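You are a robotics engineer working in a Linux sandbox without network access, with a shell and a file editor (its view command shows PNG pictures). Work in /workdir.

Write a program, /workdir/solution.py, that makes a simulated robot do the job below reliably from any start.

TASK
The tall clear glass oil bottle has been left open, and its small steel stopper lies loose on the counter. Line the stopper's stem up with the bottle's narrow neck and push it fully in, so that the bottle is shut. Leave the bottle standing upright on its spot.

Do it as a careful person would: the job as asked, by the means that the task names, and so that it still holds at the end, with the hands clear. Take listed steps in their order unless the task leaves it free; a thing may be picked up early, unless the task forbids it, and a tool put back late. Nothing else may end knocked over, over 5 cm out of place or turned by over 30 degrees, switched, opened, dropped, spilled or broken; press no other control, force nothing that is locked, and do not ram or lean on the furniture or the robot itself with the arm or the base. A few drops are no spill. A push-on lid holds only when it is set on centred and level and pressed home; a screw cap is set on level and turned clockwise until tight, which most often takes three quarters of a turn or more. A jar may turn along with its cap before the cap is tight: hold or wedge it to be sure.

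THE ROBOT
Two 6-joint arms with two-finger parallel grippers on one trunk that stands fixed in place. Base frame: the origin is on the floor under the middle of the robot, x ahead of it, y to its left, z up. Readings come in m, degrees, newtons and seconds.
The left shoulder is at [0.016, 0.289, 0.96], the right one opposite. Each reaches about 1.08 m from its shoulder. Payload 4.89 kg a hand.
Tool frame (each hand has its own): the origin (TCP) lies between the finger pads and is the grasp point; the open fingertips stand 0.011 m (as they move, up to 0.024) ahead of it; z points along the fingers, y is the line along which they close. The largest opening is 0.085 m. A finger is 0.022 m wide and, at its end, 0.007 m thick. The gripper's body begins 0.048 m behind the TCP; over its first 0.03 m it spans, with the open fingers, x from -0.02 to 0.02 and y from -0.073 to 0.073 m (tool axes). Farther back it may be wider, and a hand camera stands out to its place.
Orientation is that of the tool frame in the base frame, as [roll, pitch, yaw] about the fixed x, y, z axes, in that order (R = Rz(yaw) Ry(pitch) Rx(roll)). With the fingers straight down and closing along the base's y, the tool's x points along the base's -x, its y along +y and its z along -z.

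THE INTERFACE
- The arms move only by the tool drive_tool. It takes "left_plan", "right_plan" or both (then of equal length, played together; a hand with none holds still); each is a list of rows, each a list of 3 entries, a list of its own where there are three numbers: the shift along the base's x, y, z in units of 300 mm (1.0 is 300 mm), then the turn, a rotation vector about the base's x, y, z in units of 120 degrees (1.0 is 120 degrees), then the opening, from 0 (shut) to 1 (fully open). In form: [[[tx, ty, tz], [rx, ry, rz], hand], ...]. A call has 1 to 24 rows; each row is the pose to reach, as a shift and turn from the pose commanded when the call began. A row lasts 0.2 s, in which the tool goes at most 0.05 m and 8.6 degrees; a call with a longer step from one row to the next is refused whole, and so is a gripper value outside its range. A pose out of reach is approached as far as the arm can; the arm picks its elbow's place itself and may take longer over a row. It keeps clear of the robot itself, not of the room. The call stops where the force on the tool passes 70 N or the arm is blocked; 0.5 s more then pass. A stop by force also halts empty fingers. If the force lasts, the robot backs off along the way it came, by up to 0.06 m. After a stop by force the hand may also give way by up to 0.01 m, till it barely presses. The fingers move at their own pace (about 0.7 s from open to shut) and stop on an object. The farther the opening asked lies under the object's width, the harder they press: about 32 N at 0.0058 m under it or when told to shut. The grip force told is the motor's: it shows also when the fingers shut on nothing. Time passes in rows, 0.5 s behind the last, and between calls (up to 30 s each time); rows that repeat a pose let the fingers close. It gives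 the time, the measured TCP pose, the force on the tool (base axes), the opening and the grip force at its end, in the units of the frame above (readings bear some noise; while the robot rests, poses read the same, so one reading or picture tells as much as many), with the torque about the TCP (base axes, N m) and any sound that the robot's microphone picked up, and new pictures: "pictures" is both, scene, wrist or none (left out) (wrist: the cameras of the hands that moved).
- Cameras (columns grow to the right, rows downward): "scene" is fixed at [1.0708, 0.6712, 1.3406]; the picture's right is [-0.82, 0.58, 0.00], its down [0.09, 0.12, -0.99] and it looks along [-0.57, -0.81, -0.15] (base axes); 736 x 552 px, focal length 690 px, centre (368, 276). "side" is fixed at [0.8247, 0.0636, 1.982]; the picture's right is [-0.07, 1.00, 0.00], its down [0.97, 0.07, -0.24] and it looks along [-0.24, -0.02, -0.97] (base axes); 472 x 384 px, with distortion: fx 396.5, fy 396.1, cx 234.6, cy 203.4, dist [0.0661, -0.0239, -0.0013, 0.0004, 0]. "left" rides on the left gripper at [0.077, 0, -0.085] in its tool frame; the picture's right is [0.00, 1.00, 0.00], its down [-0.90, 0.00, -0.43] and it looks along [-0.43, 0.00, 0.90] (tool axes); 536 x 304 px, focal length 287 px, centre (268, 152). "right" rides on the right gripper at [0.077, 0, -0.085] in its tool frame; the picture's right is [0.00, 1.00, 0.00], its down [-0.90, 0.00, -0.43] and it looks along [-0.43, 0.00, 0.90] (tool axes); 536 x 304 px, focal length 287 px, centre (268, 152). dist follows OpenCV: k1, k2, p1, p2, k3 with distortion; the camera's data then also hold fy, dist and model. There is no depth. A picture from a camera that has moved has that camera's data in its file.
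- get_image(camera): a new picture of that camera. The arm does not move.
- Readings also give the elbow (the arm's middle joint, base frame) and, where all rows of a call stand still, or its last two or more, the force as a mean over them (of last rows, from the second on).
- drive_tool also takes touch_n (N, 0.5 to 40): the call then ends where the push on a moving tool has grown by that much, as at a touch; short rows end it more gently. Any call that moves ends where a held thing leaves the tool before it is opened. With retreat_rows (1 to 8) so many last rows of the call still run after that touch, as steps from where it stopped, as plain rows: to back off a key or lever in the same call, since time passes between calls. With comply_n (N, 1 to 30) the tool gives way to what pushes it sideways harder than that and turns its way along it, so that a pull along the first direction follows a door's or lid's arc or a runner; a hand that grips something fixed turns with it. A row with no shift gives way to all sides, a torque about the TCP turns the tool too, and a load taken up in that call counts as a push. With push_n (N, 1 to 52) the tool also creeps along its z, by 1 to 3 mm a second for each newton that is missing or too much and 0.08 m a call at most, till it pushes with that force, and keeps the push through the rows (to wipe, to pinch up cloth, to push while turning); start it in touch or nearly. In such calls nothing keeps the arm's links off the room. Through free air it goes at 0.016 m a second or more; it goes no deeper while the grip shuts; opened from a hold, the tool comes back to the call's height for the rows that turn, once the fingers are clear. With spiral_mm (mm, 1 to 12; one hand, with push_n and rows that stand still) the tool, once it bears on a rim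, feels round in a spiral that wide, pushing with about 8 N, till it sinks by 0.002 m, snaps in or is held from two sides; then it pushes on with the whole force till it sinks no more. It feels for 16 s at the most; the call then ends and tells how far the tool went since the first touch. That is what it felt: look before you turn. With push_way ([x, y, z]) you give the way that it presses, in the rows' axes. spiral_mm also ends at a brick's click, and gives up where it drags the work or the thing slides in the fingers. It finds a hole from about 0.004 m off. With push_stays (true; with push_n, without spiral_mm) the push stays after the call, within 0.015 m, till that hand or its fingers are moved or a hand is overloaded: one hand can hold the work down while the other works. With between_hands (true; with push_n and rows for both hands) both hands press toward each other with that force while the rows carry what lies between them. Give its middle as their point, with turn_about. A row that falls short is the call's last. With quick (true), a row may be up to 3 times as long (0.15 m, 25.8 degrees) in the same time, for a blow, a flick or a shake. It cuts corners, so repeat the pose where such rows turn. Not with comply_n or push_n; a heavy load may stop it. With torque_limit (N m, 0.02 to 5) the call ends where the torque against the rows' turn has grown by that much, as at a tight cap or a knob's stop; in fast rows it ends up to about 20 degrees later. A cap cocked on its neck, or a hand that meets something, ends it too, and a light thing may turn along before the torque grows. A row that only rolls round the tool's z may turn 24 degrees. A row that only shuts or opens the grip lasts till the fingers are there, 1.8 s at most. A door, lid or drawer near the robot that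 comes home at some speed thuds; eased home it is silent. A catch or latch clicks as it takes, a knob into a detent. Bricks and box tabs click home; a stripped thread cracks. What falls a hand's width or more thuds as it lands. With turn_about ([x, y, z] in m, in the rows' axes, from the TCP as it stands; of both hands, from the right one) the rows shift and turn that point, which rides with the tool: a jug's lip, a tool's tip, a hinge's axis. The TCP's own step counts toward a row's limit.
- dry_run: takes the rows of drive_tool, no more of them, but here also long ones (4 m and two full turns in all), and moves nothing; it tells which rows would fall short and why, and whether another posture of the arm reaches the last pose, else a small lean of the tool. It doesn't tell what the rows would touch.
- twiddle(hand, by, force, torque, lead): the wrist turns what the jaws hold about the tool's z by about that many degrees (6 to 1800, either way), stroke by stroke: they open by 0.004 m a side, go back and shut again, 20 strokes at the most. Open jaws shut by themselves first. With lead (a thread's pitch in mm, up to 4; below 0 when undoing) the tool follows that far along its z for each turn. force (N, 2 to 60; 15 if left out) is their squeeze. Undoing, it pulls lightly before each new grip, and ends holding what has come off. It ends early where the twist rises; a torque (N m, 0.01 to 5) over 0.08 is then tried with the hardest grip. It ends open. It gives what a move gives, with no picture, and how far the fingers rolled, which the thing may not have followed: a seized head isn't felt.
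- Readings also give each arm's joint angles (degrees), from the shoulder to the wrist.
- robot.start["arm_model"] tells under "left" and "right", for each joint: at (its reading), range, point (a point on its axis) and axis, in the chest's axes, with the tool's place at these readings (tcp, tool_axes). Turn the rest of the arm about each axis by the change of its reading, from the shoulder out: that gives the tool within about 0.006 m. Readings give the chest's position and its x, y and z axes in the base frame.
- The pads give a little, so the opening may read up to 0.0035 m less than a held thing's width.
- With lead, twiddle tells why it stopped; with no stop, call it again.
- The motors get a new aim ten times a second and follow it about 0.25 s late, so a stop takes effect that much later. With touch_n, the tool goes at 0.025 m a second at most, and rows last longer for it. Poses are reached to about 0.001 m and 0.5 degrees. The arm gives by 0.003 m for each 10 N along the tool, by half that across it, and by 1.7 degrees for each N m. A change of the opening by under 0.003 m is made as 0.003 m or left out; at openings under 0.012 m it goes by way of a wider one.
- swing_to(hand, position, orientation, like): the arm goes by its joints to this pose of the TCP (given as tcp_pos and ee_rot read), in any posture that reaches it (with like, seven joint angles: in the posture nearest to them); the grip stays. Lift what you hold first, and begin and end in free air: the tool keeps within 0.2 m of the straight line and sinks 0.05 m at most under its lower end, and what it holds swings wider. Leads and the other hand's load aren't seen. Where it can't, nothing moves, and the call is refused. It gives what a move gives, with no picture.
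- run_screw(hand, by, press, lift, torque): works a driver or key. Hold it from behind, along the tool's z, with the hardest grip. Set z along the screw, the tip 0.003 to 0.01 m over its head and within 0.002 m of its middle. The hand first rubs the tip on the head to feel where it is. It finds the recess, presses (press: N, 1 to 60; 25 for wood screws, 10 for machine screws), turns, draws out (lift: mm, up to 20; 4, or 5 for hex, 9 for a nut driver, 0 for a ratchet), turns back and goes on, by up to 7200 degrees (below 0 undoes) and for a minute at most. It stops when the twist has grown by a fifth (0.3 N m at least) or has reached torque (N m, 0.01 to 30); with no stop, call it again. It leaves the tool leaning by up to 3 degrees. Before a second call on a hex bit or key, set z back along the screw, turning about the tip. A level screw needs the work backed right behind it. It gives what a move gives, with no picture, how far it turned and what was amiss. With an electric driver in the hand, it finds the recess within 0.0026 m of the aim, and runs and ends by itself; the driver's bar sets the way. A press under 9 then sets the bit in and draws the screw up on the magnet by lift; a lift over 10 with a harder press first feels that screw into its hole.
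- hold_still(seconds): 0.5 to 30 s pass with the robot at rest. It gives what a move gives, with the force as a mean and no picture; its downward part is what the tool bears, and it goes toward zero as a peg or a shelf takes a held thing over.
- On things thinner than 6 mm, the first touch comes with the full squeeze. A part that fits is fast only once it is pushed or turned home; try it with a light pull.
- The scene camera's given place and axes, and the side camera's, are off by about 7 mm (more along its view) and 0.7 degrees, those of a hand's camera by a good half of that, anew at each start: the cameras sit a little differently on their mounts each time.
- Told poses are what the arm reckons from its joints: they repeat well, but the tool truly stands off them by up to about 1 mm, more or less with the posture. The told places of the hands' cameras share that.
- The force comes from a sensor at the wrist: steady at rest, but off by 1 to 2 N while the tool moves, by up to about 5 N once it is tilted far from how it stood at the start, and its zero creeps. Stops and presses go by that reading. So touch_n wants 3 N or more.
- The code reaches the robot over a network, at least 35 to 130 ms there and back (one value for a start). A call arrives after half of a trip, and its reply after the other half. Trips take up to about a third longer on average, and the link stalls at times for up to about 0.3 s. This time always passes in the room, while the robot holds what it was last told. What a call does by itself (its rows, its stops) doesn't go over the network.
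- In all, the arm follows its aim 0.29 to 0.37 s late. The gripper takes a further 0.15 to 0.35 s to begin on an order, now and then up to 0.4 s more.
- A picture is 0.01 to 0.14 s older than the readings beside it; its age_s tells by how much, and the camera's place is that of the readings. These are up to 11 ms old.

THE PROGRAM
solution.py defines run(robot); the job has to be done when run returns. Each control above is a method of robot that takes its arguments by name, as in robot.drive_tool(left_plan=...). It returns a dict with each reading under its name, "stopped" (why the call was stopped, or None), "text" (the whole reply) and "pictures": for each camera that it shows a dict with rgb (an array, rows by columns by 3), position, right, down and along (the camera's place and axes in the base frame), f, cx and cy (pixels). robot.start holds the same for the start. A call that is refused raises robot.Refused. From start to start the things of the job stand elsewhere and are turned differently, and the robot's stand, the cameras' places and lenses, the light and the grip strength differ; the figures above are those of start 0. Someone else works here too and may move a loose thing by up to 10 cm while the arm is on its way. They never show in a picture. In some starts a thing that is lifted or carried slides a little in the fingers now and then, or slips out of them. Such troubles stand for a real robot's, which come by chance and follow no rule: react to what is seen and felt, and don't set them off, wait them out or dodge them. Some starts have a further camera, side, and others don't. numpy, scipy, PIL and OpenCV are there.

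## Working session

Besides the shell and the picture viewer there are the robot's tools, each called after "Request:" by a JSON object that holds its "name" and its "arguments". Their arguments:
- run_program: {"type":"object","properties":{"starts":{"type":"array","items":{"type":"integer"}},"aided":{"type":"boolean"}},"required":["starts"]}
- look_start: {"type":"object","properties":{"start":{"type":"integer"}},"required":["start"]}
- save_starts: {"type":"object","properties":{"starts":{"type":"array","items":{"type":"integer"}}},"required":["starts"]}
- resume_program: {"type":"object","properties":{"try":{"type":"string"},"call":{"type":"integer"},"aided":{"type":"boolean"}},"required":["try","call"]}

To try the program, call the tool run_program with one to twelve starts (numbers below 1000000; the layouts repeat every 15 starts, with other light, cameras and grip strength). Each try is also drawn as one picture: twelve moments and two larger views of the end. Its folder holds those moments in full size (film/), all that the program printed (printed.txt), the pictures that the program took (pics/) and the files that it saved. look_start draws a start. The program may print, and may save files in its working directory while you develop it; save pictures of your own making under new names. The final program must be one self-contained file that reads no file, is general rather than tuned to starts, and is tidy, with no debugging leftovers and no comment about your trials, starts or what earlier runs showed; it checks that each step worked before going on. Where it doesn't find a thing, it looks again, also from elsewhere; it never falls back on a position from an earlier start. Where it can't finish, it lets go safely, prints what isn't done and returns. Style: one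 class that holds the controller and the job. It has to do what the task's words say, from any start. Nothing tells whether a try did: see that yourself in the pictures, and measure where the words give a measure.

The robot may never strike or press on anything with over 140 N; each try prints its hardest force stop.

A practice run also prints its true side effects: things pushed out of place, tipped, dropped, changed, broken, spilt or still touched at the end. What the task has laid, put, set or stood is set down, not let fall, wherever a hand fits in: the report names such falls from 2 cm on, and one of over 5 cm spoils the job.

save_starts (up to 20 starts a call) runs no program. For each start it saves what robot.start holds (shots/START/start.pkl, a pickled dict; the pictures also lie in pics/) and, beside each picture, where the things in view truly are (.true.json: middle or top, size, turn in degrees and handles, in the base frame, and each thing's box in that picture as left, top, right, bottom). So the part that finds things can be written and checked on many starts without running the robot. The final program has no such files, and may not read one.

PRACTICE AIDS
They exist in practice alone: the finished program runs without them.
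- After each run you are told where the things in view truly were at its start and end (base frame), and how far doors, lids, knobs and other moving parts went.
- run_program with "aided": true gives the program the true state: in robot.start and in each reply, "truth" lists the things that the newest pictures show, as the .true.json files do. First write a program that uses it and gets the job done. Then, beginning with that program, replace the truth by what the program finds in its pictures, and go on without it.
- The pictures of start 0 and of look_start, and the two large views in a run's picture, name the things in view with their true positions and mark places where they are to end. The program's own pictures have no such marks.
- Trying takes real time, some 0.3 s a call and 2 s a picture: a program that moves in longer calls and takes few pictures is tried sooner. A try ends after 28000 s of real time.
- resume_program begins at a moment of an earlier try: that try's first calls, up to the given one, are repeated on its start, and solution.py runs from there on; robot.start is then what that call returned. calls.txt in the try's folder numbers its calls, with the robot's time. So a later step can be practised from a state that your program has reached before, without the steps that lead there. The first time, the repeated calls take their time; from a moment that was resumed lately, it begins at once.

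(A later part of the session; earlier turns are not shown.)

```bash
cd /workdir; sed -n 420,780p dev/main.py
```

```text
        face = np.sign(dot(eye - centres, axes)) * axes * CAP_HEIGHT / 2
        inner = np.where(dot(face, axes) < 0, MOUTH_RADIUS, TOP_RADIUS)
        root, knee, tip = (centres + rots @ point for point in SPOUT)
        parts = [self.hoop(eye, centres + face, axes, CAP_RADIUS, 172, 24),
                 self.hoop(eye, centres + face, axes, inner[:, None], 165, 12),
                 self.hoop(eye, centres - face, axes, CAP_RADIUS, 75, 10),
                 self.tube(eye, centres - face, centres + face, CAP_RADIUS, 5),
                 self.tube(eye, root, knee, SPOUT_RADIUS, 5),
                 self.tube(eye, knee, tip, SPOUT_RADIUS, 5),
                 self.hoop(eye, tip, unit(tip - knee), SPOUT_RADIUS, 150, 6)]
        return [np.hstack(part) for part in zip(*parts)]

    def in_sight(self, eye, centre, rot, grip):
        """Which outline points are hidden neither by the cap nor by the fingers at pose grip."""
        points = self.outline(eye, centre[None], rot[None])[0][0]
        rays = points[:, None] + np.arange(0.002, 0.06, 0.001)[:, None] * unit(eye - points)[:, None]
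        local = (rays - centre) @ rot
        hidden = ((np.linalg.norm(local[..., :2], axis=2) < MOUTH_RADIUS - 0.001)
                  & (np.abs(local[..., 2]) < CAP_HEIGHT / 2 - 0.002))
        if grip is not None:
            x, y, z = np.moveaxis((rays - grip[0]) @ grip[1], 2, 0)
            hidden |= ((np.abs(x) < FINGER_HALF_WIDTH + 0.001) & (z < FINGER_REACH + 0.001)
                       & (np.abs(np.abs(y) - CAP_RADIUS - 0.007) < 0.007))
        return ~hidden.any(axis=1)

    def fit_stopper(self, views, centre, rot, reach, lean, spin, grip=None):
        """Refine the stopper's pose; reach, lean and spin tell how far off the guess may be."""
        spread = np.array([reach] * 3 + [lean, lean, spin], float)

        def poses(changes):
            turns = Rotation.from_rotvec(changes[:, 3:] * [1, 1, 0], degrees=True).as_matrix()
            return centre + changes[:, :3], rot @ turns @ frames(0, 0, changes[:, 5])

        def match(changes, blur, masks):
            centres, rots = poses(changes)
            scores = [self.edges(view, *self.outline(view.eye, centres, rots), blur)[:, mask]
                      for view, mask in zip(views, masks)]
            return np.hstack(scores).mean(axis=1) - 0.002 * np.sum((changes / spread) ** 2, axis=1)

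        change = np.zeros(6)
        for blur, width, count in ((2.0, spread, 320), (0.8, np.minimum(spread, [0.001] * 3 + [2, 2, 15]), 160)):
            masks = [self.in_sight(view.eye, *(p[0] for p in poses(change[None])), grip) for view in views]
            change, score = climb(lambda changes: match(changes, blur, masks), change, width, 10, count)
        centres, rots = poses(change[None])
        return SimpleNamespace(centre=centres[0], rot=rots[0], score=score)

    def odd_spots(self, views, earlier):
        """Small things on the counter, the likeliest first; with earlier views, only new ones."""
        xs, ys = np.arange(*COUNTER_X, 0.004), np.arange(*COUNTER_Y, 0.004)
        grid = np.column_stack(combinations(xs, ys, [COUNTER + 0.015])).reshape(len(xs), len(ys), 3)
        votes = 0
        for view, before in zip(views, earlier):
            plain = np.log(cv2.medianBlur(view.rgb, 31).astype(np.float32) + 20)
            tone = cv2.GaussianBlur(view.tone, (0, 0), 0.8)
            odd = np.linalg.norm(tone - plain, axis=2)
            if before is not None:
                old = cv2.GaussianBlur(before.tone, (0, 0), 0.8)
                old += np.median(tone - old, axis=(0, 1))
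                kernel = np.ones((3, 3))
                change = np.maximum(np.maximum(tone - cv2.dilate(old, kernel), cv2.erode(old, kernel) - tone), 0)
                odd = np.minimum(odd, 2 * np.linalg.norm(change, axis=2))
            plan = self.sample(cv2.GaussianBlur(np.minimum(odd, 0.6), (0, 0), 1), self.project(view, grid))
            here, around = (cv2.GaussianBlur(plan, (0, 0), width) for width in (2.5, 10))
            votes = votes + np.log((here + 0.02) / (around + 0.02)) / len(views)
        spots = []
        for _ in range(4):
            spots.append(grid.reshape(-1, 3)[votes.argmax()])
            votes[np.linalg.norm(grid - spots[-1], axis=2) < 0.05] = -np.inf
        return spots

    def search_stopper(self, views, spot):
        """The stopper's best pose near spot, standing or lying, on the counter or on a flat thing."""
        steps = np.arange(-0.03, 0.031, 0.003)
        places = np.column_stack(combinations(spot[0] + steps, spot[1] + steps,
                                              COUNTER + np.arange(0.012, 0.04, 0.007)))
        rots = np.vstack([frames(np.arange(0, 360, 90), 0, 0),
                          frames(*combinations(np.arange(0, 360, 15), [92, 112], [90]))])
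        guesses = []
        for rot in rots:
            scores = 0
            for view in views:
                points, tangents = self.outline(view.eye, spot[None], rot[None])
                scores += self.edges(view, points - spot + places[:, None], tangents, 2.0).mean(axis=1)
            guesses.append((scores.max(), places[scores.argmax()], rot))
        guesses.sort(key=lambda guess: -guess[0])
        fits = [self.fit_stopper(views, place, rot, 0.002, 8 if rot[2, 2] < 0.5 else 1, 90)
                for _, place, rot in guesses[:6]]
        return max(fits, key=lambda fit: fit.score)

    # ---------------------------------------------------------------- finding things

    def survey(self):
        """Look over the counter with both hands, from the same two stations each time."""
        views = []
        for hand in OTHER:
            if hand in self.stations:
                self.travel(hand, self.stations[hand])
                views.append(self.picture(hand))
            else:
                views.append(self.aim_camera(hand, np.array([0.92, 0, COUNTER + 0.06]), INWARD[hand] * 38, 40, 0.58))
                self.stations[hand] = self.joints(hand)
                start = self.robot.start["pictures"][hand]
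                self.calibrate(hand, [(views[-1], self.pose(hand))])
        return views

    def other_views(self, turn):
        """Look over the counter from elsewhere: a different part and direction for each turn."""
        target = np.array([0.92, (0, -0.25, 0.25)[turn % 3], COUNTER + 0.04])
        return [self.aim_camera(hand, target, INWARD[hand] * 20, 55, 0.5) for hand in OTHER]

    def inspect(self, spot):
        """Take two close views of spot; give the stopper's pose if they show it there."""
        hands = ["left", "right"] if spot[1] > -0.2 else ["right", "left"]
        for hand in hands:
            self.travel(OTHER[hand], self.stations[OTHER[hand]])
            try:
                views = [self.aim_camera(hand, spot, INWARD[hand] * 15, 50, 0.19)]
                views.append(self.aim_camera(hand, spot, INWARD[hand] * 60, 60, 0.19, unlike=views[0]))
            except RuntimeError as trouble:
                print(trouble)
                continue
            stopper = self.search_stopper(views, spot)
            stopper.views = views
            return stopper if stopper.score > 0.6 else None
        return None

    def find_things(self):
        """Find the bottle and the stopper; where one isn't seen, look again from elsewhere."""
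        for turn in range(4):
            views = self.survey() if turn == 0 else self.other_views(turn - 1)
            earlier = self.first_views if turn == 0 and self.first_views else [None, None]
            self.first_views = self.first_views or views
            lip, score = self.find_bottle(views)
            if score > 0.62:
                self.lip = lip
            if self.lip is None:
                continue
            for spot in self.odd_spots(views, earlier)[:3]:
                stopper = self.inspect(spot)
                if stopper:
                    if self.free_spot is None:
                        self.free_spot = stopper.centre
                    return stopper
        return None

    # ---------------------------------------------------------------- planning

    def lowest_point(self, stopper):
        rise = abs(stopper.rot[2, 2])
        return stopper.centre[2] - rise * CAP_HEIGHT / 2 - np.sqrt(1 - rise ** 2) * CAP_RADIUS

    def grasp_places(self, stopper, rots):
        """Tool places that put the cap between the pads with the fingertips just off its support."""
        support = self.lowest_point(stopper)
        support = COUNTER if support < COUNTER + 0.005 else support
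        across, closing, along = np.moveaxis(rots, 2, 0)
        drop = (FINGER_REACH * -along[:, 2] + FINGER_HALF_WIDTH * np.abs(across[:, 2])
                + 0.028 * np.abs(closing[:, 2]))
        rising = UP - closing[:, 2:] * closing
        tcps = stopper.centre - 0.007 * along
        return tcps + rising / rising[:, 2:] * (support + 0.0008 + drop - tcps[:, 2])[:, None]

    @staticmethod
    def held(stopper, tcp, rot):
        """The stopper's pose in the tool frame once the pads have centred and squared it."""
        centre, axes = (stopper.centre - tcp) @ rot, rot.T @ stopper.rot
        square = Rotation.align_vectors([axes[:, 2] * [1, 0, 1]], [axes[:, 2]])[0].as_matrix()
        return SimpleNamespace(centre=centre * [1, 0, 1], rot=square @ axes)

    def plan_seating(self, hand, held):
        """A posture that holds the stopper upright over the neck with room to press it home."""
        upright = Rotation.align_vectors([UP], [held.rot[:, 2]])[0].as_matrix()
        rots = frames(np.arange(0, 360, 5), 0, 0) @ upright
        seated = self.lip + (CAP_HEIGHT / 2 - SEATED_DEPTH) * UP - rots @ held.centre
        stages = [seated + (HOVER + SEATED_DEPTH) * UP, seated, seated - 0.07 * rots[:, :, 2]]
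        joints, usable = self.solve(hand, np.vstack(stages), np.vstack([rots] * 3))
        room = self.gaps(hand, joints, READY)[:, FINGER_BALLS:].min(axis=(1, 2))
        joints = joints.reshape(3, -1, 7)
        usable = (usable & (room > 0.004)).reshape(3, -1).all(axis=0) & (np.ptp(joints[..., 6], axis=0) < 40)
        if not usable.any():
            return None
        headings = np.degrees(np.arctan2(rots[:, 1, 2], rots[:, 0, 2]))
        cost = (np.abs(headings - INWARD[hand] * 45) + np.maximum(np.abs(joints[0, :, 6]) - 160, 0)
                + 2 * np.maximum(30 - joints[0, :, 3], 0))
        return joints[0, usable][cost[usable].argmin()]

    def plan_grasp(self, stopper):
        """The best grasp of either hand, preferably one from which the stopper can be seated."""
        axis = stopper.rot[:, 2]
        yaws, leans, pitches = combinations(np.arange(0, 360, 5), [-16, -8, 0, 8, 16], np.arange(115, 246, 5))
        rots = Rotation.from_euler("ZXY", np.c_[yaws, leans, pitches], degrees=True).as_matrix()
        skews = np.abs(90 - angle(rots[:, :, 1], axis))
        keep = (skews < (50 if axis[2] < 0.7 else 5)) & (rots[:, 0, 2] > -0.3)
        rots, skews, leans = rots[keep], skews[keep], leans[keep]
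        tcps = self.grasp_places(stopper, rots)
        base = np.maximum(skews - 4, 0) + np.abs(leans)
        for rot in self.tried:
            base += 25 * (angle(rots[:, :, 2], rot[:, 2]) < 12)
        options = []
        for hand in OTHER:
            joints, usable = self.solve(hand, np.vstack([tcps, tcps - 0.06 * rots[:, :, 2]]), np.vstack([rots] * 2))
            gaps = self.gaps(hand, joints, READY)
            gaps[:, :FINGER_BALLS, 0] = 1
            counter, bottle = (gaps[..., i].min(axis=1).reshape(2, -1).min(axis=0) for i in (0, 1))
            joints = joints.reshape(2, -1, 7)
            usable = (usable.reshape(2, -1).all(axis=0) & (counter > 0.009) & (bottle > 0.012)
                      & (np.ptp(joints[..., 6], axis=0) < 40))
            easiest = frames(INWARD[hand] * 40, 125, 0)[:, 2]
            cost = (base + 0.3 * angle(rots[:, :, 2], easiest) + 1500 * np.maximum(0.027 - bottle, 0)
                    + (15 if hand == "right" else 0))
            for i in np.flatnonzero(usable):
                options.append(SimpleNamespace(hand=hand, tcp=tcps[i], rot=rots[i], before=joints[1, i],
                                               cost=cost[i], skew=skews[i]))
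        best, seatings = None, {}
        for option in sorted(options, key=lambda option: option.cost):
            if best and option.cost > best.cost:
                break
            axis_in_hand = axis @ option.rot
            kind = (option.hand, round(np.degrees(np.arctan2(axis_in_hand[0], axis_in_hand[2])) / 3))
            if option.skew < 22 and kind not in seatings:
                seatings[kind] = self.plan_seating(option.hand, self.held(stopper, option.tcp, option.rot))
            if option.skew < 22 and seatings[kind] is not None:
                option.cost += 0.06 * np.abs(seatings[kind] - option.before).max()
            else:
                option.cost += 60
            best = option if best is None or option.cost < best.cost else best
        if best is None:
            raise RuntimeError("neither hand can reach the stopper")
        return best

    # ---------------------------------------------------------------- the steps

    def holds_cap(self, hand):
        return abs(self.state[f"{hand}_width"] - 2 * CAP_RADIUS) < 0.003

    def check_hold(self, hand):
        if not self.holds_cap(hand):
            raise RuntimeError("the stopper has slipped in or out of the fingers")

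    def check_bottle(self, hand):
        """Make sure, from a hand's station, that the bottle still stands where it was seen."""
        view = self.picture(hand)
        if self.glass_match([view], self.lip[None], 0.007)[0] < 0.3:
            raise RuntimeError("the bottle is no longer where it stood")

    def pick(self, stopper):
        """Take the stopper by its cap; give the hand and the stopper's pose in it."""
        grasp = self.plan_grasp(stopper)
        hand, rot = grasp.hand, grasp.rot
        self.travel(OTHER[hand], self.stations[OTHER[hand]])
        self.opening[hand] = READY
        self.travel(hand, grasp.before)
        view = self.picture(hand)
        again = self.fit_stopper([view], stopper.centre, stopper.rot, 0.002, 2, 10)
        if again.score < 0.5:
            raise RuntimeError("the stopper is no longer where it lay")
        stopper = self.fit_stopper(stopper.views + [view, view], stopper.centre, stopper.rot, 0.0015, 2, 10)
        tcp = self.grasp_places(stopper, rot[None])[0]
        self.grip = SimpleNamespace(hand=hand, rot=rot, stopper=stopper, tcp=tcp)
        if not self.move(hand, tcp, rot, step=0.005, touch_n=6):
            self.tried.append(rot)
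            raise RuntimeError("the hand met something on its way to the stopper")
        self.set_fingers(hand, 0.0)
        held = self.held(stopper, *self.pose(hand))
        if self.state[f"{hand}_width"] < 0.003:
            self.tried.append(rot)
            raise RuntimeError("the fingers shut on nothing")
        self.shift(hand, 0.03 * UP, step=0.015)
        return hand, held

    def measure(self, hand, held):
        """Find neck and held stopper in two side views; give the stopper's pose in the hand."""
        viewer = OTHER[hand]
        target = self.lip + 0.012 * UP
        views = [self.aim_camera(viewer, target, INWARD[viewer] * 65, -12, 0.18)]
        views.append(self.aim_camera(viewer, target, INWARD[viewer] * 5, -12, 0.18, unlike=views[0]))
        self.check_hold(hand)
        lip, score = self.fit_neck(views, self.lip)
        if score < 1.2:
            raise RuntimeError("the bottle's neck isn't seen under the stopper")
        self.lip = lip
        tcp, rot = self.pose(hand)
        stopper = self.fit_stopper(views, tcp + rot @ held.centre, rot @ held.rot, 0.003, 5, 30, (tcp, rot))
        if stopper.score < 0.9:
            raise RuntimeError("the stopper isn't seen well in the fingers")
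        return SimpleNamespace(centre=(stopper.centre - tcp) @ rot, rot=rot.T @ stopper.rot)

    def mouth_offset(self, hand, held):
        """From the bottle's lip to the open end of the held stopper."""
        tcp, rot = self.pose(hand)
        return tcp + rot @ (held.centre - held.rot[:, 2] * CAP_HEIGHT / 2) - self.lip

    def line_up(self, hand, held):
        """Bring the stopper upright and centred just over the neck."""
        for _ in range(4):
            held = self.measure(hand, held)
            tcp, rot = self.pose(hand)
            axis = rot @ held.rot[:, 2]
            if angle(axis, UP) < 3 and np.linalg.norm(self.mouth_offset(hand, held) - HOVER * UP) < 0.012:
                break
            rot = Rotation.align_vectors([UP], [axis])[0].as_matrix() @ rot
            self.move(hand, self.lip + (HOVER + CAP_HEIGHT / 2) * UP - rot @ held.centre, rot)
        for gap in (0.006, 0.004, 0.003):
            self.shift(hand, gap * UP - self.mouth_offset(hand, held), step=0.01)
        self.check_hold(hand)
        return held

    def seat(self, hand, held):
        """Slide the stopper over the neck and press it home; a touch on the rim means line up anew."""
        for _ in range(4):
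            held = self.line_up(hand, held)
            self.shift(hand, -0.011 * UP, step=0.002, touch_n=4)
            self.check_hold(hand)
            if self.mouth_offset(hand, held)[2] < -0.003:
                break
            self.shift(hand, HOVER * UP)
        else:
            raise RuntimeError("the stopper doesn't find the neck")
        self.press(hand, held, 20)
        self.let_go()
        return held

    def press(self, hand, held, force):
        free = self.state[f"{hand}_ft_force"][2]
        self.shift(hand, -(self.mouth_offset(hand, held)[2] + SEATED_DEPTH + 0.012) * UP, step=0.002, touch_n=force)
        self.shift(hand, 0.00015 * max(self.state[f"{hand}_ft_force"][2] - free - 3, 0) * UP)

    def let_go(self):
        """Open the working hand and draw it back along its fingers."""
        hand, self.grip = self.grip.hand, None
        self.set_fingers(hand, READY)
        self.shift(hand, -0.07 * self.pose(hand)[1][:, 2])

    def seated_depth(self, viewer, held_rot):
        """How far the stopper's cap reaches down over the neck, or None where it isn't on it."""
        view = self.picture(viewer)
        fit = self.fit_stopper([view], self.lip + (CAP_HEIGHT / 2 - 0.014) * UP, held_rot, 0.003, 2, 30)
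        return self.lip[2] - fit.centre[2] + CAP_HEIGHT / 2 if fit.score > 0.9 else None

    def run(self):
        stopper = self.find_things()
        hand, held = self.pick(stopper)
        self.check_hold(hand)
        self.check_bottle(OTHER[hand])
        self.travel(hand, self.plan_seating(hand, held), step=0.025)
        held = self.seat(hand, held)
        print(self.seated_depth(OTHER[hand], self.pose(hand)[1] @ held.rot))
        for hand in (OTHER[hand], hand):
            self.travel(hand, self.stations[hand])


def run(robot):
    BottleCloser(robot).run()
```

```bash
cd /workdir; cat dev/wrap.py dev/build.sh dev/off.py dev/lv.py dev/e8.py
```

```text
import pickle, time, traceback
np.set_printoptions(precision=4, suppress=True, linewidth=200)
class Dev(BottleCloser):
    def __init__(s, robot):
        s.logf=open('log.txt','w'); s.n=0; s.truth={}; s.events=[]
        get=robot.get_image; drive=robot.drive_tool
        class R:
            start=robot.start; Refused=robot.Refused
            def __getattr__(_,k): return getattr(robot,k)
            def get_image(_,camera):
                r=get(camera=camera); s.last=r
                for t in r.get('truth',[]): s.truth[t['name']]=t
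                return r
            def drive_tool(_,**k):
                r=drive(**k); h='left' if 'left_plan' in k else 'right'
                s.log(' drive',h,len(k[h+'_plan']),{a:b for a,b in k.items() if 'plan' not in a} or '',r['time'],r[h+'_tcp_pos'],r[h+'_ee_rot'],'F',r[h+'_ft_force'],'w',r[h+'_width'],r['stopped'] or '',r.get('heard',''))
                return r
        super().__init__(R())
        pickle.dump(robot.start,open('start.pkl','wb'))
    def log(s,*a): print(*a,file=s.logf,flush=True)
    def picture(s,c):
        v=super().picture(c); v.id=s.n; v.camera=c
        v.truth={t['name']:t for t in s.last.get('truth',[])}; v.poses={h:s.pose(h) for h in OTHER}
        pickle.dump(dict(shot=s.last['pictures'][c],eye=v.eye,camera=c,truth=v.truth,poses=v.poses),open(f'v{s.n:03d}.pkl','wb'))
        s.log('pic',s.n,c,v.eye,v.axes[2],[(t['centre'],t['yaw'],t['tilt']) for k,t in v.truth.items() if 'bottle' in k]); s.n+=1
        return v
def _strip(a):
    if isinstance(a,SimpleNamespace): return ('view',a.id,a.eye) if hasattr(a,'tone') and hasattr(a,'id') else ({k:_strip(b) for k,b in vars(a).items()} if not hasattr(a,'tone') else 'view')
    if isinstance(a,(list,tuple)): return [_strip(b) for b in a]
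    return a
def _short(a):
    if isinstance(a,SimpleNamespace): return f'v{getattr(a,"id","")}' if hasattr(a,'tone') else '{'+' '.join(f'{k}={_short(b)}' for k,b in vars(a).items() if k not in('views','stopper'))+'}'
    if isinstance(a,(list,tuple)): return '('+' '.join(_short(b) for b in a)+')'
    if isinstance(a,np.ndarray): return 'z'+str(a[:,2].round(3)) if a.shape==(3,3) else str(a.round(4 if a.size<7 else 0))
    return f'{a:.4g}' if isinstance(a,(float,np.floating)) else str(a)
def _trace(name):
    f=getattr(BottleCloser,name,None)
    if f is None: return
    def g(s,*a,**k):
        if name=='fit_stopper' and getattr(s,'quiet',0): return f(s,*a,**k)
        t=time.process_time(); s.quiet=getattr(s,'quiet',0)+(name=='search_stopper')
        try: r=f(s,*a,**k)
        except RuntimeError as e: s.log(name,'RAISED',e); raise
        finally: s.quiet-=name=='search_stopper'
        s.log(name,_short(a),'->',_short(r),f'[{time.process_time()-t:.1f}s]')
        s.events.append((name,_strip(a),_strip(r))); pickle.dump(s.events,open('events.pkl','wb'))
        return r
    setattr(Dev,name,g)
for _n in 'calibrate find_bottle odd_spots search_stopper fit_stopper fit_neck plan_grasp pick measure line_up seated_depth check_bottle set_down recover'.split(): _trace(_n)
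def run(robot):
    d=Dev(robot)
    try: d.run()
    except Exception as e: d.log(traceback.format_exc()); print('EXC',repr(e)[:200])
cd /workdir; cat dev/main.py dev/wrap.py $1 > solution.py; python3 -c "import solution"; rm -rf __pycache__
import sys; sys.path.insert(0,'dev')
from main import *
import pickle,glob,time
from mont import mont,save
from vis import overlay, RUNS
np.set_printoptions(precision=2,suppress=True,linewidth=170)
class Fake: start=pickle.load(open('shots/0/start.pkl','rb'))
J=BottleCloser(Fake)
CAL=pickle.load(open('dev/calib.pkl','rb'))
def pose(st,h): return np.array(st[h+'_tcp_pos']),Rotation.from_euler('xyz',st[h+'_ee_rot'],degrees=True).as_matrix()
def old(r,pat):
    out=[]
    for f in sorted(glob.glob(f'{r}/{pat}.pkl')):
        p,st=pickle.load(open(f,'rb')); h=f[:-4].split('_')[-1]; eye=np.array(p['position'])
        if h in OTHER: eye=eye+pose(st,h)[1]@CAL.get((r,h),np.zeros(3))
        v=J.view(p,eye); v.st=st; v.truth={t['name']:t for t in st.get('truth',[])}; out.append(v)
    return out
def draw(v,s,k=240,grip=None,pad=8,extra=None):
    P=J.outline(v.eye,s.centre[None],s.rot[None])[0][0][J.in_sight(v.eye,s.centre,s.rot,grip)]
    return overlay(v,P if extra is None else np.vstack([P,extra]),k,pad=pad)
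def lv(r,i):
    d=pickle.load(open(f'{r}/v{i:03d}.pkl','rb')); v=J.view(d['shot'],d['eye']); v.truth=d['truth']; v.poses=d['poses']; v.camera=d['camera']; v.id=i; return v
def events(r): return pickle.load(open(f'{r}/events.pkl','rb'))
def NS(d): return SimpleNamespace(**d)
def vws(r,L):
    out=[]
    for _,i,eye in L: v=lv(r,i); v.eye=eye; out.append(v)
    return out
def neckpts(v,lip): return np.vstack([J.hoop(v.eye,lip[None],UP[None],NECK_RADIUS,90,8)[0][0],J.tube(v.eye,lip[None]-.02*UP,lip[None],NECK_RADIUS,5)[0][0]])
def crop(v,c,r,k,P=None):
    u=J.project(v,c).astype(int); return overlay(v,P if P is not None else c[None],k,[u[0]-r,u[1]-r,u[0]+r,u[1]+r])
import sys,glob; sys.path.insert(0,'dev')
from mont import *
fs=sorted(sum([glob.glob(a) for a in sys.argv[3:]],[]))
D=[pickle.load(open(f,'rb')) for f in fs]
k=float(sys.argv[2])
save('dev/z.png',mont([d['shot']['rgb'] for d in D],int(sys.argv[1]),int(536*k),int(304*k),[f.split('start')[-1][:-4]+d['camera'][0] for f,d in zip(fs,D)]))
def run(robot):
    s=Dev(robot); r=s.robot
    try:
        st=s.find_things(); hand,held=s.pick(st)
        s.travel(hand, s.plan_seating(hand, held), step=0.025)
        held=s.measure(hand,held); w=OTHER[hand]; ids=[]
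        s.shift(hand,0.018*UP-s.mouth_offset(hand,held))
        for hd,dip,dist in [(5,-12,.14),(25,-12,.14),(45,-12,.14),(65,-12,.14),(80,-12,.14),(65,-22,.14),(15,-22,.14)]:
            ids.append(s.aim_camera(w,s.lip+.009*UP,INWARD[w]*hd,dip,dist).id)
        s.check_hold(hand)
        pts=np.column_stack(combinations(np.arange(-3,3.1,.2),np.arange(-3,3.1,.2),[0]))/1e3
        belief=np.exp(-np.sum(pts**2,1)/2/.0011**2); near=np.exp(-(cdist(pts,pts)/.0008)**4); pokes=[]
        for k in range(14):
            aim=pts[(near@belief).argmax()]
            s.shift(hand,aim+.003*UP-s.mouth_offset(hand,held))
            s.shift(hand,-0.010*UP,step=0.002,touch_n=4); o=s.mouth_offset(hand,held); pokes.append(o)
            s.check_hold(hand)
            if o[2]<-.003: break
            belief*=1-.9*np.exp(-(np.linalg.norm((pts-o)[:,:2],axis=1)/.0008)**4)
        print(len(pokes),(o*1e3).round(1))
        ids.append(s.picture(w).id)
        pickle.dump((ids,hand,vars(held),s.lip,pokes),open('exp.pkl','wb'))
        if o[2]<-.003:
            s.press(hand,held,20); s.let_go(); s.picture(w); s.aim_camera(w,s.lip,INWARD[w]*55,0,.16)
    except Exception as e: s.log(traceback.format_exc()); print('EXC',repr(e)[:200])
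```

```bash
cd /workdir; cut -c1-230 runs/015_start20/log.txt | sed -n 1,200p | awk 'NR>14' | head -110
```

```text
plan_grasp ({centre=[ 0.85   -0.0698  0.9262] rot=z[-0.008 -0.038  0.999] score=0.8906}) -> {hand=left tcp=[ 0.8456 -0.0661  0.9376] rot=z[ 0.628 -0.527 -0.574] before=[ 17.  44.   0.  83. 180.  72. 167.] cost=2.258 skew=1.968} [0
 drive right 1  19.2 [0.6518, -0.2086, 1.3016] [179.9, 24.3, -142.1] F [0.2, -0.6, -0.3] w 0.0853  
 drive left 17  24.1 [0.8339, -0.0511, 1.0001] [-148.8, 1.1, -139.4] F [0.5, -0.3, 0.2] w 0.0552  
 drive left 17  28.2 [0.8076, -0.0337, 0.9719] [-179.6, -55.3, -40.3] F [0.8, -1.3, 0.7] w 0.0552  
pic 4 left [ 0.7904 -0.0214  1.0785] [ 0.384  -0.3182 -0.8667] [([0.874, 0.131, 1.048], 130.0, 0), ([0.85, -0.07, 0.946], -90.0, 0)]
fit_stopper ((v4) [ 0.85   -0.0698  0.9262] z[-0.008 -0.038  0.999] 0.002 2 10) -> {centre=[ 0.8532 -0.0677  0.9256] rot=z[-0.006  0.003  1.   ] score=0.8196} [0.2s]
fit_stopper ((v2 v3 v4 v4) [ 0.85   -0.0698  0.9262] z[-0.008 -0.038  0.999] 0.0015 2 10) -> {centre=[ 0.8539 -0.0689  0.9229] rot=z[ 0.    -0.004  1.   ] score=0.5796} [0.6s]
 drive left 13 {'touch_n': 6} 32.3 [0.8493, -0.066, 0.9374] [179.7, -55.2, -39.8] F [0.4, -0.9, 0.9] w 0.0552  
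 drive left 1  34.0 [0.8495, -0.0659, 0.9381] [179.7, -55.0, -39.8] F [0.5, -1.2, 0.4] w 0.0292  
 drive left 3  35.3 [0.8494, -0.0657, 0.9679] [179.7, -55.0, -39.8] F [1.2, -1.1, 0.1] w 0.0292  
pick ({centre=[ 0.85   -0.0698  0.9262] rot=z[-0.008 -0.038  0.999] score=0.8906}) -> (left {centre=[-0.0094 -0.      0.0131] rot=z[ 0.821 -0.    -0.571]}) [2.0s]
 drive left 14  39.5 [0.8724, 0.1306, 1.2322] [-179.9, -55.2, -45.0] F [0.9, -1.2, 0.1] w 0.0288  
 drive right 12  42.9 [0.8433, 0.0594, 1.2102] [-178.7, 76.3, -113.2] F [0.1, -0.9, 0.1] w 0.0853  
pic 5 right [ 0.8001 -0.0371  1.1564] [0.4034 0.8923 0.2027] [([0.874, 0.131, 1.048], 130.0, 0), ([0.875, 0.128, 1.242], -94.0, 4)]
 drive right 11  46.7 [0.7662, 0.1181, 1.2039] [179.0, 76.2, -176.0] F [1.7, -1.4, -0.9] w 0.0853  
pic 6 right [0.6619 0.1095 1.1502] [0.9754 0.0851 0.2034] [([0.874, 0.131, 1.048], 130.0, 0), ([0.875, 0.128, 1.242], -94.0, 4)]
fit_neck ((v5 v6) [0.8761 0.1274 1.182 ]) -> ([0.8738 0.1304 1.1713] 1.52) [0.2s]
fit_stopper ((v5 v6) [0.8762 0.1273 1.2169] z[-0.002 -0.001  1.   ] 0.003 5 30 ([0.8724 0.1311 1.2321] z[ 0.583 -0.578 -0.571])) -> {centre=[0.8746 0.1291 1.2225] rot=z[ 0.02  -0.091  0.996] score=1.769} [0.3s]
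measure (left {centre=[-0.0094 -0.      0.0131] rot=z[ 0.821 -0.    -0.571]}) -> {centre=[-0.0062 -0.0001  0.0079] rot=z[ 0.862  0.048 -0.504]} [1.4s]
 drive left 2  48.4 [0.8719, 0.132, 1.2094] [-179.8, -55.2, -45.1] F [1.0, -1.3, 0.4] w 0.0288  
 drive right 2  49.8 [0.7724, 0.1041, 1.1909] [-179.2, 76.6, -164.0] F [1.2, -1.7, -0.2] w 0.0853  
pic 7 right [0.6719 0.0765 1.1365] [0.9434 0.257  0.2099] [([0.874, 0.131, 1.048], 130.0, 0), ([0.875, 0.128, 1.219], -94.0, 4)]
 drive right 2  51.1 [0.7779, 0.0873, 1.1906] [179.3, 76.4, -155.8] F [1.0, -1.2, -0.6] w 0.0853  
pic 8 right [0.6831 0.0423 1.1367] [0.8878 0.4113 0.2066] [([0.874, 0.131, 1.048], 130.0, 0), ([0.875, 0.128, 1.219], -94.0, 4)]
 drive right 4  52.8 [0.7994, 0.0562, 1.1915] [-179.0, 76.6, -134.0] F [0.3, -0.9, 0.0] w 0.0853  
pic 9 right [ 0.726  -0.0189  1.1369] [0.6886 0.6947 0.2078] [([0.874, 0.131, 1.048], 130.0, 0), ([0.875, 0.127, 1.219], -94.0, 4)]
 drive right 4  54.7 [0.8281, 0.0351, 1.1908] [179.8, 76.3, -115.3] F [0.0, -0.2, -0.1] w 0.0853  
pic 10 right [ 0.7835 -0.0604  1.1371] [0.415  0.8867 0.2039] [([0.874, 0.131, 1.048], 130.0, 0), ([0.875, 0.128, 1.219], -94.0, 4)]
 drive right 3  56.2 [0.8552, 0.0279, 1.1903] [179.4, 76.6, -100.3] F [-0.4, -0.3, 0.4] w 0.0853  
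pic 11 right [ 0.8372 -0.0762  1.1358] [0.1663 0.9638 0.2086] [([0.874, 0.131, 1.048], 130.0, 0), ([0.875, 0.128, 1.219], -94.0, 4)]
 drive right 4  57.9 [0.8293, 0.0353, 1.1724] [-176.7, 86.4, -111.8] F [0.1, -0.6, -0.2] w 0.0853  
pic 12 right [ 0.7895 -0.0504  1.1013] [0.3903 0.8423 0.3716] [([0.874, 0.131, 1.048], 130.0, 0), ([0.875, 0.128, 1.219], -94.0, 4)]
 drive right 9  61.3 [0.7718, 0.1037, 1.1721] [-179.8, 86.7, -164.6] F [1.4, -1.7, -0.7] w 0.0853  
pic 13 right [0.6818 0.0792 1.1002] [0.8934 0.243  0.3778] [([0.874, 0.131, 1.048], 130.0, 0), ([0.875, 0.128, 1.219], -94.0, 4)]
 drive left 1  62.3 [0.8707, 0.1319, 1.2032] [-178.4, -55.9, -46.3] F [3.2, -1.2, 15.8] w 0.0288  
 drive left 6 {'touch_n': 4} 63.6 [0.8711, 0.1316, 1.2038] [-178.8, -55.8, -46.0] F [1.5, -1.2, 3.3] w 0.0288 stopped in row 3 (left hand): the force on the tool changed by as much as was asked; the commanded pose now lies on the 
 drive left 1  64.5 [0.8709, 0.1317, 1.2033] [-178.3, -56.0, -46.6] F [2.3, -1.6, 18.6] w 0.0288  
 drive left 6 {'touch_n': 4} 65.7 [0.8716, 0.1318, 1.2037] [-178.5, -55.9, -46.4] F [0.6, -1.4, 4.0] w 0.0288 stopped in row 3 (left hand): the force on the tool changed by as much as was asked; the commanded pose now lies on the 
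 drive left 1  66.6 [0.8713, 0.1311, 1.2034] [-178.5, -55.8, -46.0] F [1.5, 0.4, 17.8] w 0.0288  
 drive left 6 {'touch_n': 4} 67.8 [0.8719, 0.1306, 1.2036] [-178.7, -55.7, -45.8] F [0.7, -0.5, 4.3] w 0.0288 stopped in row 3 (left hand): the force on the tool changed by as much as was asked; the commanded pose now lies on the 
 drive left 1  68.7 [0.8715, 0.131, 1.2033] [-178.5, -55.8, -46.2] F [1.2, -2.6, 18.4] w 0.0288  
 drive left 6 {'touch_n': 4} 70.0 [0.8723, 0.1312, 1.2036] [-178.7, -55.7, -46.1] F [0.5, -1.3, 4.2] w 0.0288 stopped in row 3 (left hand): the force on the tool changed by as much as was asked; the commanded pose now lies on the 
 drive left 1  70.9 [0.8706, 0.1311, 1.2032] [-178.0, -56.1, -46.8] F [3.6, -1.4, 17.7] w 0.0288  
 drive left 6 {'touch_n': 4} 72.2 [0.8712, 0.1319, 1.2034] [-177.4, -56.4, -47.4] F [0.9, -1.7, 3.5] w 0.0288 stopped in row 4 (left hand): the force on the tool changed by as much as was asked; the commanded pose now lies on the 
 drive left 1  73.1 [0.869, 0.1311, 1.2028] [-175.8, -57.1, -48.7] F [3.4, -1.2, 18.4] w 0.0288  
 drive left 6 {'touch_n': 4} 74.4 [0.87, 0.1311, 1.2031] [-176.0, -56.9, -48.6] F [1.7, -0.9, 4.2] w 0.0288 stopped in row 3 (left hand): the force on the tool changed by as much as was asked; the commanded pose now lies on the ro
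 drive left 1  75.3 [0.8693, 0.1317, 1.2028] [-175.5, -57.2, -49.1] F [3.3, -1.8, 18.2] w 0.0288  
 drive left 6 {'touch_n': 4} 76.5 [0.8699, 0.1318, 1.2031] [-176.0, -57.0, -48.8] F [1.3, -1.6, 3.2] w 0.0288 stopped in row 3 (left hand): the force on the tool changed by as much as was asked; the commanded pose now lies on the 
 drive left 1  77.4 [0.8701, 0.132, 1.2028] [-176.1, -57.0, -48.5] F [1.9, -2.5, 18.5] w 0.0288  
 drive left 6 {'touch_n': 4} 78.8 [0.871, 0.1321, 1.2031] [-176.4, -56.9, -48.3] F [0.4, -1.6, 3.6] w 0.0288 stopped in row 4 (left hand): the force on the tool changed by as much as was asked; the commanded pose now lies on the r
 drive left 1  79.7 [0.8713, 0.1326, 1.2027] [-175.8, -57.1, -49.0] F [0.7, -2.1, 18.4] w 0.0288  
 drive left 6 {'touch_n': 4} 80.9 [0.8724, 0.1329, 1.2033] [-176.2, -56.9, -48.7] F [0.4, -1.2, 4.0] w 0.0288 stopped in row 3 (left hand): the force on the tool changed by as much as was asked; the commanded pose now lies on the 
 drive left 1  81.8 [0.8699, 0.131, 1.2029] [-175.8, -57.0, -48.7] F [3.4, -0.1, 17.9] w 0.0288  
 drive left 6 {'touch_n': 4} 83.0 [0.8703, 0.1311, 1.2032] [-176.2, -56.9, -48.4] F [1.0, -1.2, 3.6] w 0.0288 stopped in row 3 (left hand): the force on the tool changed by as much as was asked; the commanded pose now lies on the 
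 drive left 1  84.0 [0.8692, 0.1323, 1.2028] [-175.9, -57.0, -48.9] F [3.2, -2.2, 18.7] w 0.0288  
 drive left 6 {'touch_n': 4} 85.3 [0.8706, 0.1323, 1.2033] [-176.2, -56.9, -48.7] F [1.2, -1.5, 3.8] w 0.0288 stopped in row 4 (left hand): the force on the tool changed by as much as was asked; the commanded pose now lies on the 
 drive left 1  86.2 [0.8699, 0.1305, 1.2028] [-176.0, -57.0, -48.6] F [3.5, 0.2, 17.9] w 0.0288  
 drive left 6 {'touch_n': 4} 87.5 [0.8704, 0.1308, 1.2032] [-176.1, -56.8, -48.4] F [0.9, -0.9, 3.5] w 0.0288 stopped in row 3 (left hand): the force on the tool changed by as much as was asked; the commanded pose now lies on the 
 drive left 1  88.3 [0.8715, 0.1308, 1.2027] [-175.7, -56.9, -48.9] F [-0.1, -0.8, 18.3] w 0.0288  
 drive left 6 {'touch_n': 4} 89.7 [0.8716, 0.1307, 1.2029] [-176.0, -56.7, -48.7] F [0.4, -1.0, 4.2] w 0.0288 stopped in row 4 (left hand): the force on the tool changed by as much as was asked; the commanded pose now lies on the 
 drive left 1  90.6 [0.8721, 0.1315, 1.2028] [-176.4, -56.9, -48.5] F [0.2, -1.6, 17.6] w 0.0288  
 drive left 6 {'touch_n': 4} 91.9 [0.8726, 0.1316, 1.2031] [-176.7, -56.7, -48.3] F [0.9, -0.9, 3.7] w 0.0288 stopped in row 3 (left hand): the force on the tool changed by as much as was asked; the commanded pose now lies on the 
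pic 14 right [0.6817 0.0794 1.1002] [0.8934 0.2424 0.3782] [([0.875, 0.131, 1.048], 130.0, 0), ([0.875, 0.128, 1.213], -95.0, 3)]
```

```bash
cd /workdir; cat dev/vis.py | sed -n 1,60p; cat dev/mont.py; ls runs/015_start20
```

```text
import numpy as np, cv2, pickle, glob
from types import SimpleNamespace
from scipy.spatial.transform import Rotation
UP=np.array([0,0,1.])
COUNTER=0.914
HEIGHT=0.268
PROFILE=np.array([(0.0,0.030),(0.14,0.030),(0.202,0.0115),(HEIGHT,0.0115)])
def unit(v): return v/np.maximum(np.linalg.norm(v,axis=-1,keepdims=True),1e-9)
def make_view(pic,tcp=None,R=None,shift=np.zeros(3)):
    tone=np.log(pic['rgb'].astype(np.float32)+20)
    return SimpleNamespace(rgb=pic['rgb'],tone=tone,eye=np.array(pic['position'])+(R@shift if R is not None else 0),axes=np.array([pic['right'],pic['down'],pic['along']]),
        focal=np.array([pic['f'],pic.get('fy',pic['f'])]),centre=np.array([pic['cx'],pic['cy']])-0.5,dist=pic.get('dist'),tcp=tcp,R=R,slopes={})
def project(v,P):
    q=(P-v.eye)@v.axes.T
    n=q[...,:2]/np.maximum(q[...,2:],1e-3)
    if v.dist is not None:
        r2=np.minimum(np.sum(n*n,-1,keepdims=True),1.5); n=n*(1+v.dist[0]*r2+v.dist[1]*r2*r2)
    return v.centre+v.focal*n
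def sample(img,uv):
    uv=uv.astype(np.float32)
    return cv2.remap(img,uv[...,0],uv[...,1],cv2.INTER_LINEAR)
def edges(v,P,T,blur):
    if blur not in v.slopes:
        s=cv2.GaussianBlur(v.tone,(0,0),blur)
        v.slopes[blur]=[cv2.Sobel(s,cv2.CV_32F,*o,scale=blur/8) for o in((1,0),(0,1))]
    uv=project(v,P); t=unit(project(v,P+1e-3*T)-uv).astype(np.float32)
    gx,gy=(sample(g,uv) for g in v.slopes[blur])
    across=np.linalg.norm(gx*t[...,1:]-gy*t[...,:1],axis=-1); along=np.linalg.norm(gx*t[...,:1]+gy*t[...,1:],axis=-1)
    return np.log1p(np.maximum(across-along,0)/0.05)
def climb(score,start,spread,rounds=10,count=200,seed=0):
    rng=np.random.default_rng(seed); mean=np.array(start,float); cov=np.diag(np.square(spread)); best,top=mean,-np.inf
    for _ in range(rounds):
        X=rng.multivariate_normal(mean,cov,count,method='eigh'); X[0]=best; s=score(X); o=np.argsort(-s)[:count//8]
        best,top=X[o[0]],s[o[0]]
        d=X[o]-mean; cov=0.3*cov+0.7*d.T@d/len(d); mean=X[o].mean(0)
    return best,top
# ---- pads
PAD=[10.6,-11.2,42.9,49.65,11.1,-26.15,8.3]
def pads(g):
    xh,xl,yi,yo,zt,zr,zf=np.array(g)/1e3
    segs=[((xh,yi,zr),(xh,yi,zf),14),((xh,yo,zr),(xh,yo,zf),8),((xh,yi,zf),(xh,yo,zf),5),((xh,yi,zr),(xh,yo,zr),6),((xl,yi,zr+.008),(xl,yi,zt-.004),6),((xl+.004,yi,zt),(xh-.003,yi,zt),5)]
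    P=[];T=[]
    for s in(1,-1):
        for a,b,n in segs:
            a=np.array(a)*[1,s,1];b=np.array(b)*[1,s,1]
            P+=list(a+np.linspace(.1,.9,n)[:,None]*(b-a));T+=[unit(b-a)]*n
    return np.array(P),np.array(T)
def pad_score(vs,g,blur):
    P,T=pads(g)
    return lambda X: np.mean([edges(v,v.tcp+(P-X[:,None])@v.R.T,T@v.R.T,blur).mean(-1) for v in vs],0)
def calib(vs,g=PAD):
    x,s=climb(pad_score(vs,g,2.0),[0,0,0],[.0035]*3,8,400)
    return climb(pad_score(vs,g,0.8),x,[.0006]*3,8,100)
# ---- dev helpers
def load(f,shift=np.zeros(3)):
    p,st=pickle.load(open(f,'rb')); h=f[:-4].split('_')[-1]
    if h in('left','right'):
        v=make_view(p,np.array(st[h+'_tcp_pos']),Rotation.from_euler('xyz',st[h+'_ee_rot'],degrees=True).as_matrix(),shift); v.width=st[h+'_width']
    else: v=make_view(p)
    v.st=st; v.hand=h; v.truth={t['name']:t for t in st.get('truth',[])}; v.file=f
import pickle,cv2,numpy as np
def mont(ims,cols,w,h,labels=None):
    rows=(len(ims)+cols-1)//cols
    M=np.zeros((rows*h,cols*w,3),np.uint8)
    for i,im in enumerate(ims):
        s=min(w/im.shape[1],h/im.shape[0])
        r=cv2.resize(im,None,fx=s,fy=s,interpolation=cv2.INTER_AREA if s<1 else cv2.INTER_CUBIC)[:h,:w]
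        r=np.ascontiguousarray(r)
        if labels: cv2.putText(r,str(labels[i]),(3,16),0,0.55,(255,255,0),2)
        M[(i//cols)*h:(i//cols)*h+r.shape[0],(i%cols)*w:(i%cols)*w+r.shape[1]]=r
    return M
def save(p,M): cv2.imwrite(p,M[...,::-1])
if __name__=='__main__':
    D=[pickle.load(open(f'shots/{s}/start.pkl','rb')) for s in range(20)]
    save('dev/scene.png',mont([d['pictures']['scene']['rgb'] for d in D],5,400,300,list(range(20))))
    L=[s for s in range(20) if 'side' in D[s]['pictures']]
    save('dev/side.png',mont([D[s]['pictures']['side']['rgb'] for s in L],4,472,384,L))
    save('dev/right.png',mont([d['pictures']['right']['rgb'] for d in D],4,480,272,list(range(20))))
    for s,d in enumerate(D):
        print(s,d['left_tcp_pos'],d['right_tcp_pos'],d['chest position'],{c:(p['rgb'].shape[:2],np.round(p['position'],2).tolist(),p['f'],p.get('dist')) for c,p in d['pictures'].items()})
calls.txt
events.pkl
exp.pkl
film
film.png
log.txt
pics
printed.txt
solution.py
start.pkl
v000.pkl
v001.pkl
v002.pkl
v003.pkl
v004.pkl
v005.pkl
v006.pkl
v007.pkl
v008.pkl
v009.pkl
v010.pkl
v011.pkl
v012.pkl
v013.pkl
v014.pkl
```

```bash
cd /workdir; grep -hE "calibrate|fit_neck|fit_stopper|^pic [4-6] " runs/015_start{20,27,16}/log.txt | cut -c1-260; python3 dev/lv.py 3 1 'runs/015_start20/v00[4-7].pkl' 'runs/015_start27/v00[56].pkl'
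```

```text
calibrate (left ((v0 ([0.6519 0.2093 1.3013] z[ 0.325 -0.255 -0.911])))) -> 1.202 [0.1s]
calibrate (right ((v1 ([ 0.6525 -0.2084  1.3017] z[ 0.321  0.255 -0.912])))) -> 1.487 [0.1s]
pic 4 left [ 0.7904 -0.0214  1.0785] [ 0.384  -0.3182 -0.8667] [([0.874, 0.131, 1.048], 130.0, 0), ([0.85, -0.07, 0.946], -90.0, 0)]
fit_stopper ((v4) [ 0.85   -0.0698  0.9262] z[-0.008 -0.038  0.999] 0.002 2 10) -> {centre=[ 0.8532 -0.0677  0.9256] rot=z[-0.006  0.003  1.   ] score=0.8196} [0.2s]
fit_stopper ((v2 v3 v4 v4) [ 0.85   -0.0698  0.9262] z[-0.008 -0.038  0.999] 0.0015 2 10) -> {centre=[ 0.8539 -0.0689  0.9229] rot=z[ 0.    -0.004  1.   ] score=0.5796} [0.6s]
pic 5 right [ 0.8001 -0.0371  1.1564] [0.4034 0.8923 0.2027] [([0.874, 0.131, 1.048], 130.0, 0), ([0.875, 0.128, 1.242], -94.0, 4)]
pic 6 right [0.6619 0.1095 1.1502] [0.9754 0.0851 0.2034] [([0.874, 0.131, 1.048], 130.0, 0), ([0.875, 0.128, 1.242], -94.0, 4)]
fit_neck ((v5 v6) [0.8761 0.1274 1.182 ]) -> ([0.8738 0.1304 1.1713] 1.52) [0.2s]
fit_stopper ((v5 v6) [0.8762 0.1273 1.2169] z[-0.002 -0.001  1.   ] 0.003 5 30 ([0.8724 0.1311 1.2321] z[ 0.583 -0.578 -0.571])) -> {centre=[0.8746 0.1291 1.2225] rot=z[ 0.02  -0.091  0.996] score=1.769} [0.3s]
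calibrate (left ((v0 ([0.6534 0.2096 1.3018] z[ 0.324 -0.256 -0.911])))) -> 1.134 [0.1s]
calibrate (right ((v1 ([ 0.6537 -0.2089  1.302 ] z[ 0.327  0.258 -0.909])))) -> 1.28 [0.1s]
pic 4 left [ 0.7841 -0.025   1.0824] [ 0.3838 -0.3196 -0.8664] [([0.905, 0.188, 1.048], 83.0, 0), ([0.85, -0.07, 0.946], -90.0, 0)]
fit_stopper ((v4) [ 0.8499 -0.0716  0.9232] z[-0.011  0.022  1.   ] 0.002 2 10) -> {centre=[ 0.8503 -0.0726  0.9226] rot=z[-0.001 -0.003  1.   ] score=0.8948} [0.2s]
fit_stopper ((v2 v3 v4 v4) [ 0.8499 -0.0716  0.9232] z[-0.011  0.022  1.   ] 0.0015 2 10) -> {centre=[ 0.85   -0.0721  0.9231] rot=z[-0.008  0.016  1.   ] score=0.7559} [0.5s]
pic 5 right [0.8251 0.0285 1.1527] [0.4076 0.8899 0.2051] [([0.905, 0.188, 1.048], 83.0, 0), ([0.904, 0.188, 1.24], -95.0, 1)]
pic 6 right [0.6909 0.1724 1.1446] [0.9743 0.0865 0.208 ] [([0.905, 0.188, 1.048], 83.0, 0), ([0.904, 0.189, 1.239], -95.0, 1)]
fit_neck ((v5 v6) [0.904  0.1876 1.182 ]) -> ([0.9045 0.1901 1.1699] 1.472) [0.2s]
fit_stopper ((v5 v6) [0.9043 0.1874 1.2164] z[0.001 0.005 1.   ] 0.003 5 30 ([0.9008 0.191  1.2305] z[ 0.572 -0.574 -0.586])) -> {centre=[0.9026 0.1893 1.2199] rot=z[-0.041 -0.035  0.999] score=1.739} [0.3s]
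calibrate (left ((v0 ([0.6519 0.2083 1.3016] z[ 0.325 -0.255 -0.911])))) -> 1.245 [0.1s]
calibrate (right ((v1 ([ 0.6478 -0.2119  1.3049] z[ 0.325  0.255 -0.911])))) -> 1.308 [0.1s]
pic 4 left [ 0.841  -0.0228  1.0827] [ 0.4059 -0.2849 -0.8684] [([0.95, 0.02, 1.048], -42.0, 0), ([0.9, -0.07, 0.946], -90.0, 0)]
fit_stopper ((v4) [ 0.9016 -0.0711  0.9231] z[-0.039  0.026  0.999] 0.002 2 10) -> {centre=[ 0.9029 -0.0684  0.9235] rot=z[-0.017 -0.02   1.   ] score=0.8751} [0.2s]
fit_stopper ((v2 v3 v4 v4) [ 0.9016 -0.0711  0.9231] z[-0.039  0.026  0.999] 0.0015 2 10) -> {centre=[ 0.9025 -0.0699  0.9227] rot=z[-0.005  0.052  0.999] score=0.6591} [0.6s]
pic 5 right [ 0.8678 -0.1549  1.151 ] [0.411  0.888  0.2059] [([0.95, 0.02, 1.048], -42.0, 0), ([0.948, 0.018, 1.24], -100.0, 2)]
pic 6 right [0.7697 0.005  1.119 ] [0.9241 0.0831 0.3731] [([0.95, 0.02, 1.048], -42.0, 0), ([0.948, 0.018, 1.24], -100.0, 2)]
fit_neck ((v5 v6) [0.9498 0.0187 1.182 ]) -> ([0.9491 0.0212 1.1795] 1.672) [0.2s]
fit_stopper ((v5 v6) [0.949  0.0175 1.2177] z[-0.004  0.001  1.   ] 0.003 5 30 ([0.9455 0.021  1.2332] z[ 0.564 -0.569 -0.598])) -> {centre=[0.9484 0.0203 1.2179] rot=z[-0.02  -0.052  0.998] score=1.376} [0.3s]
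```

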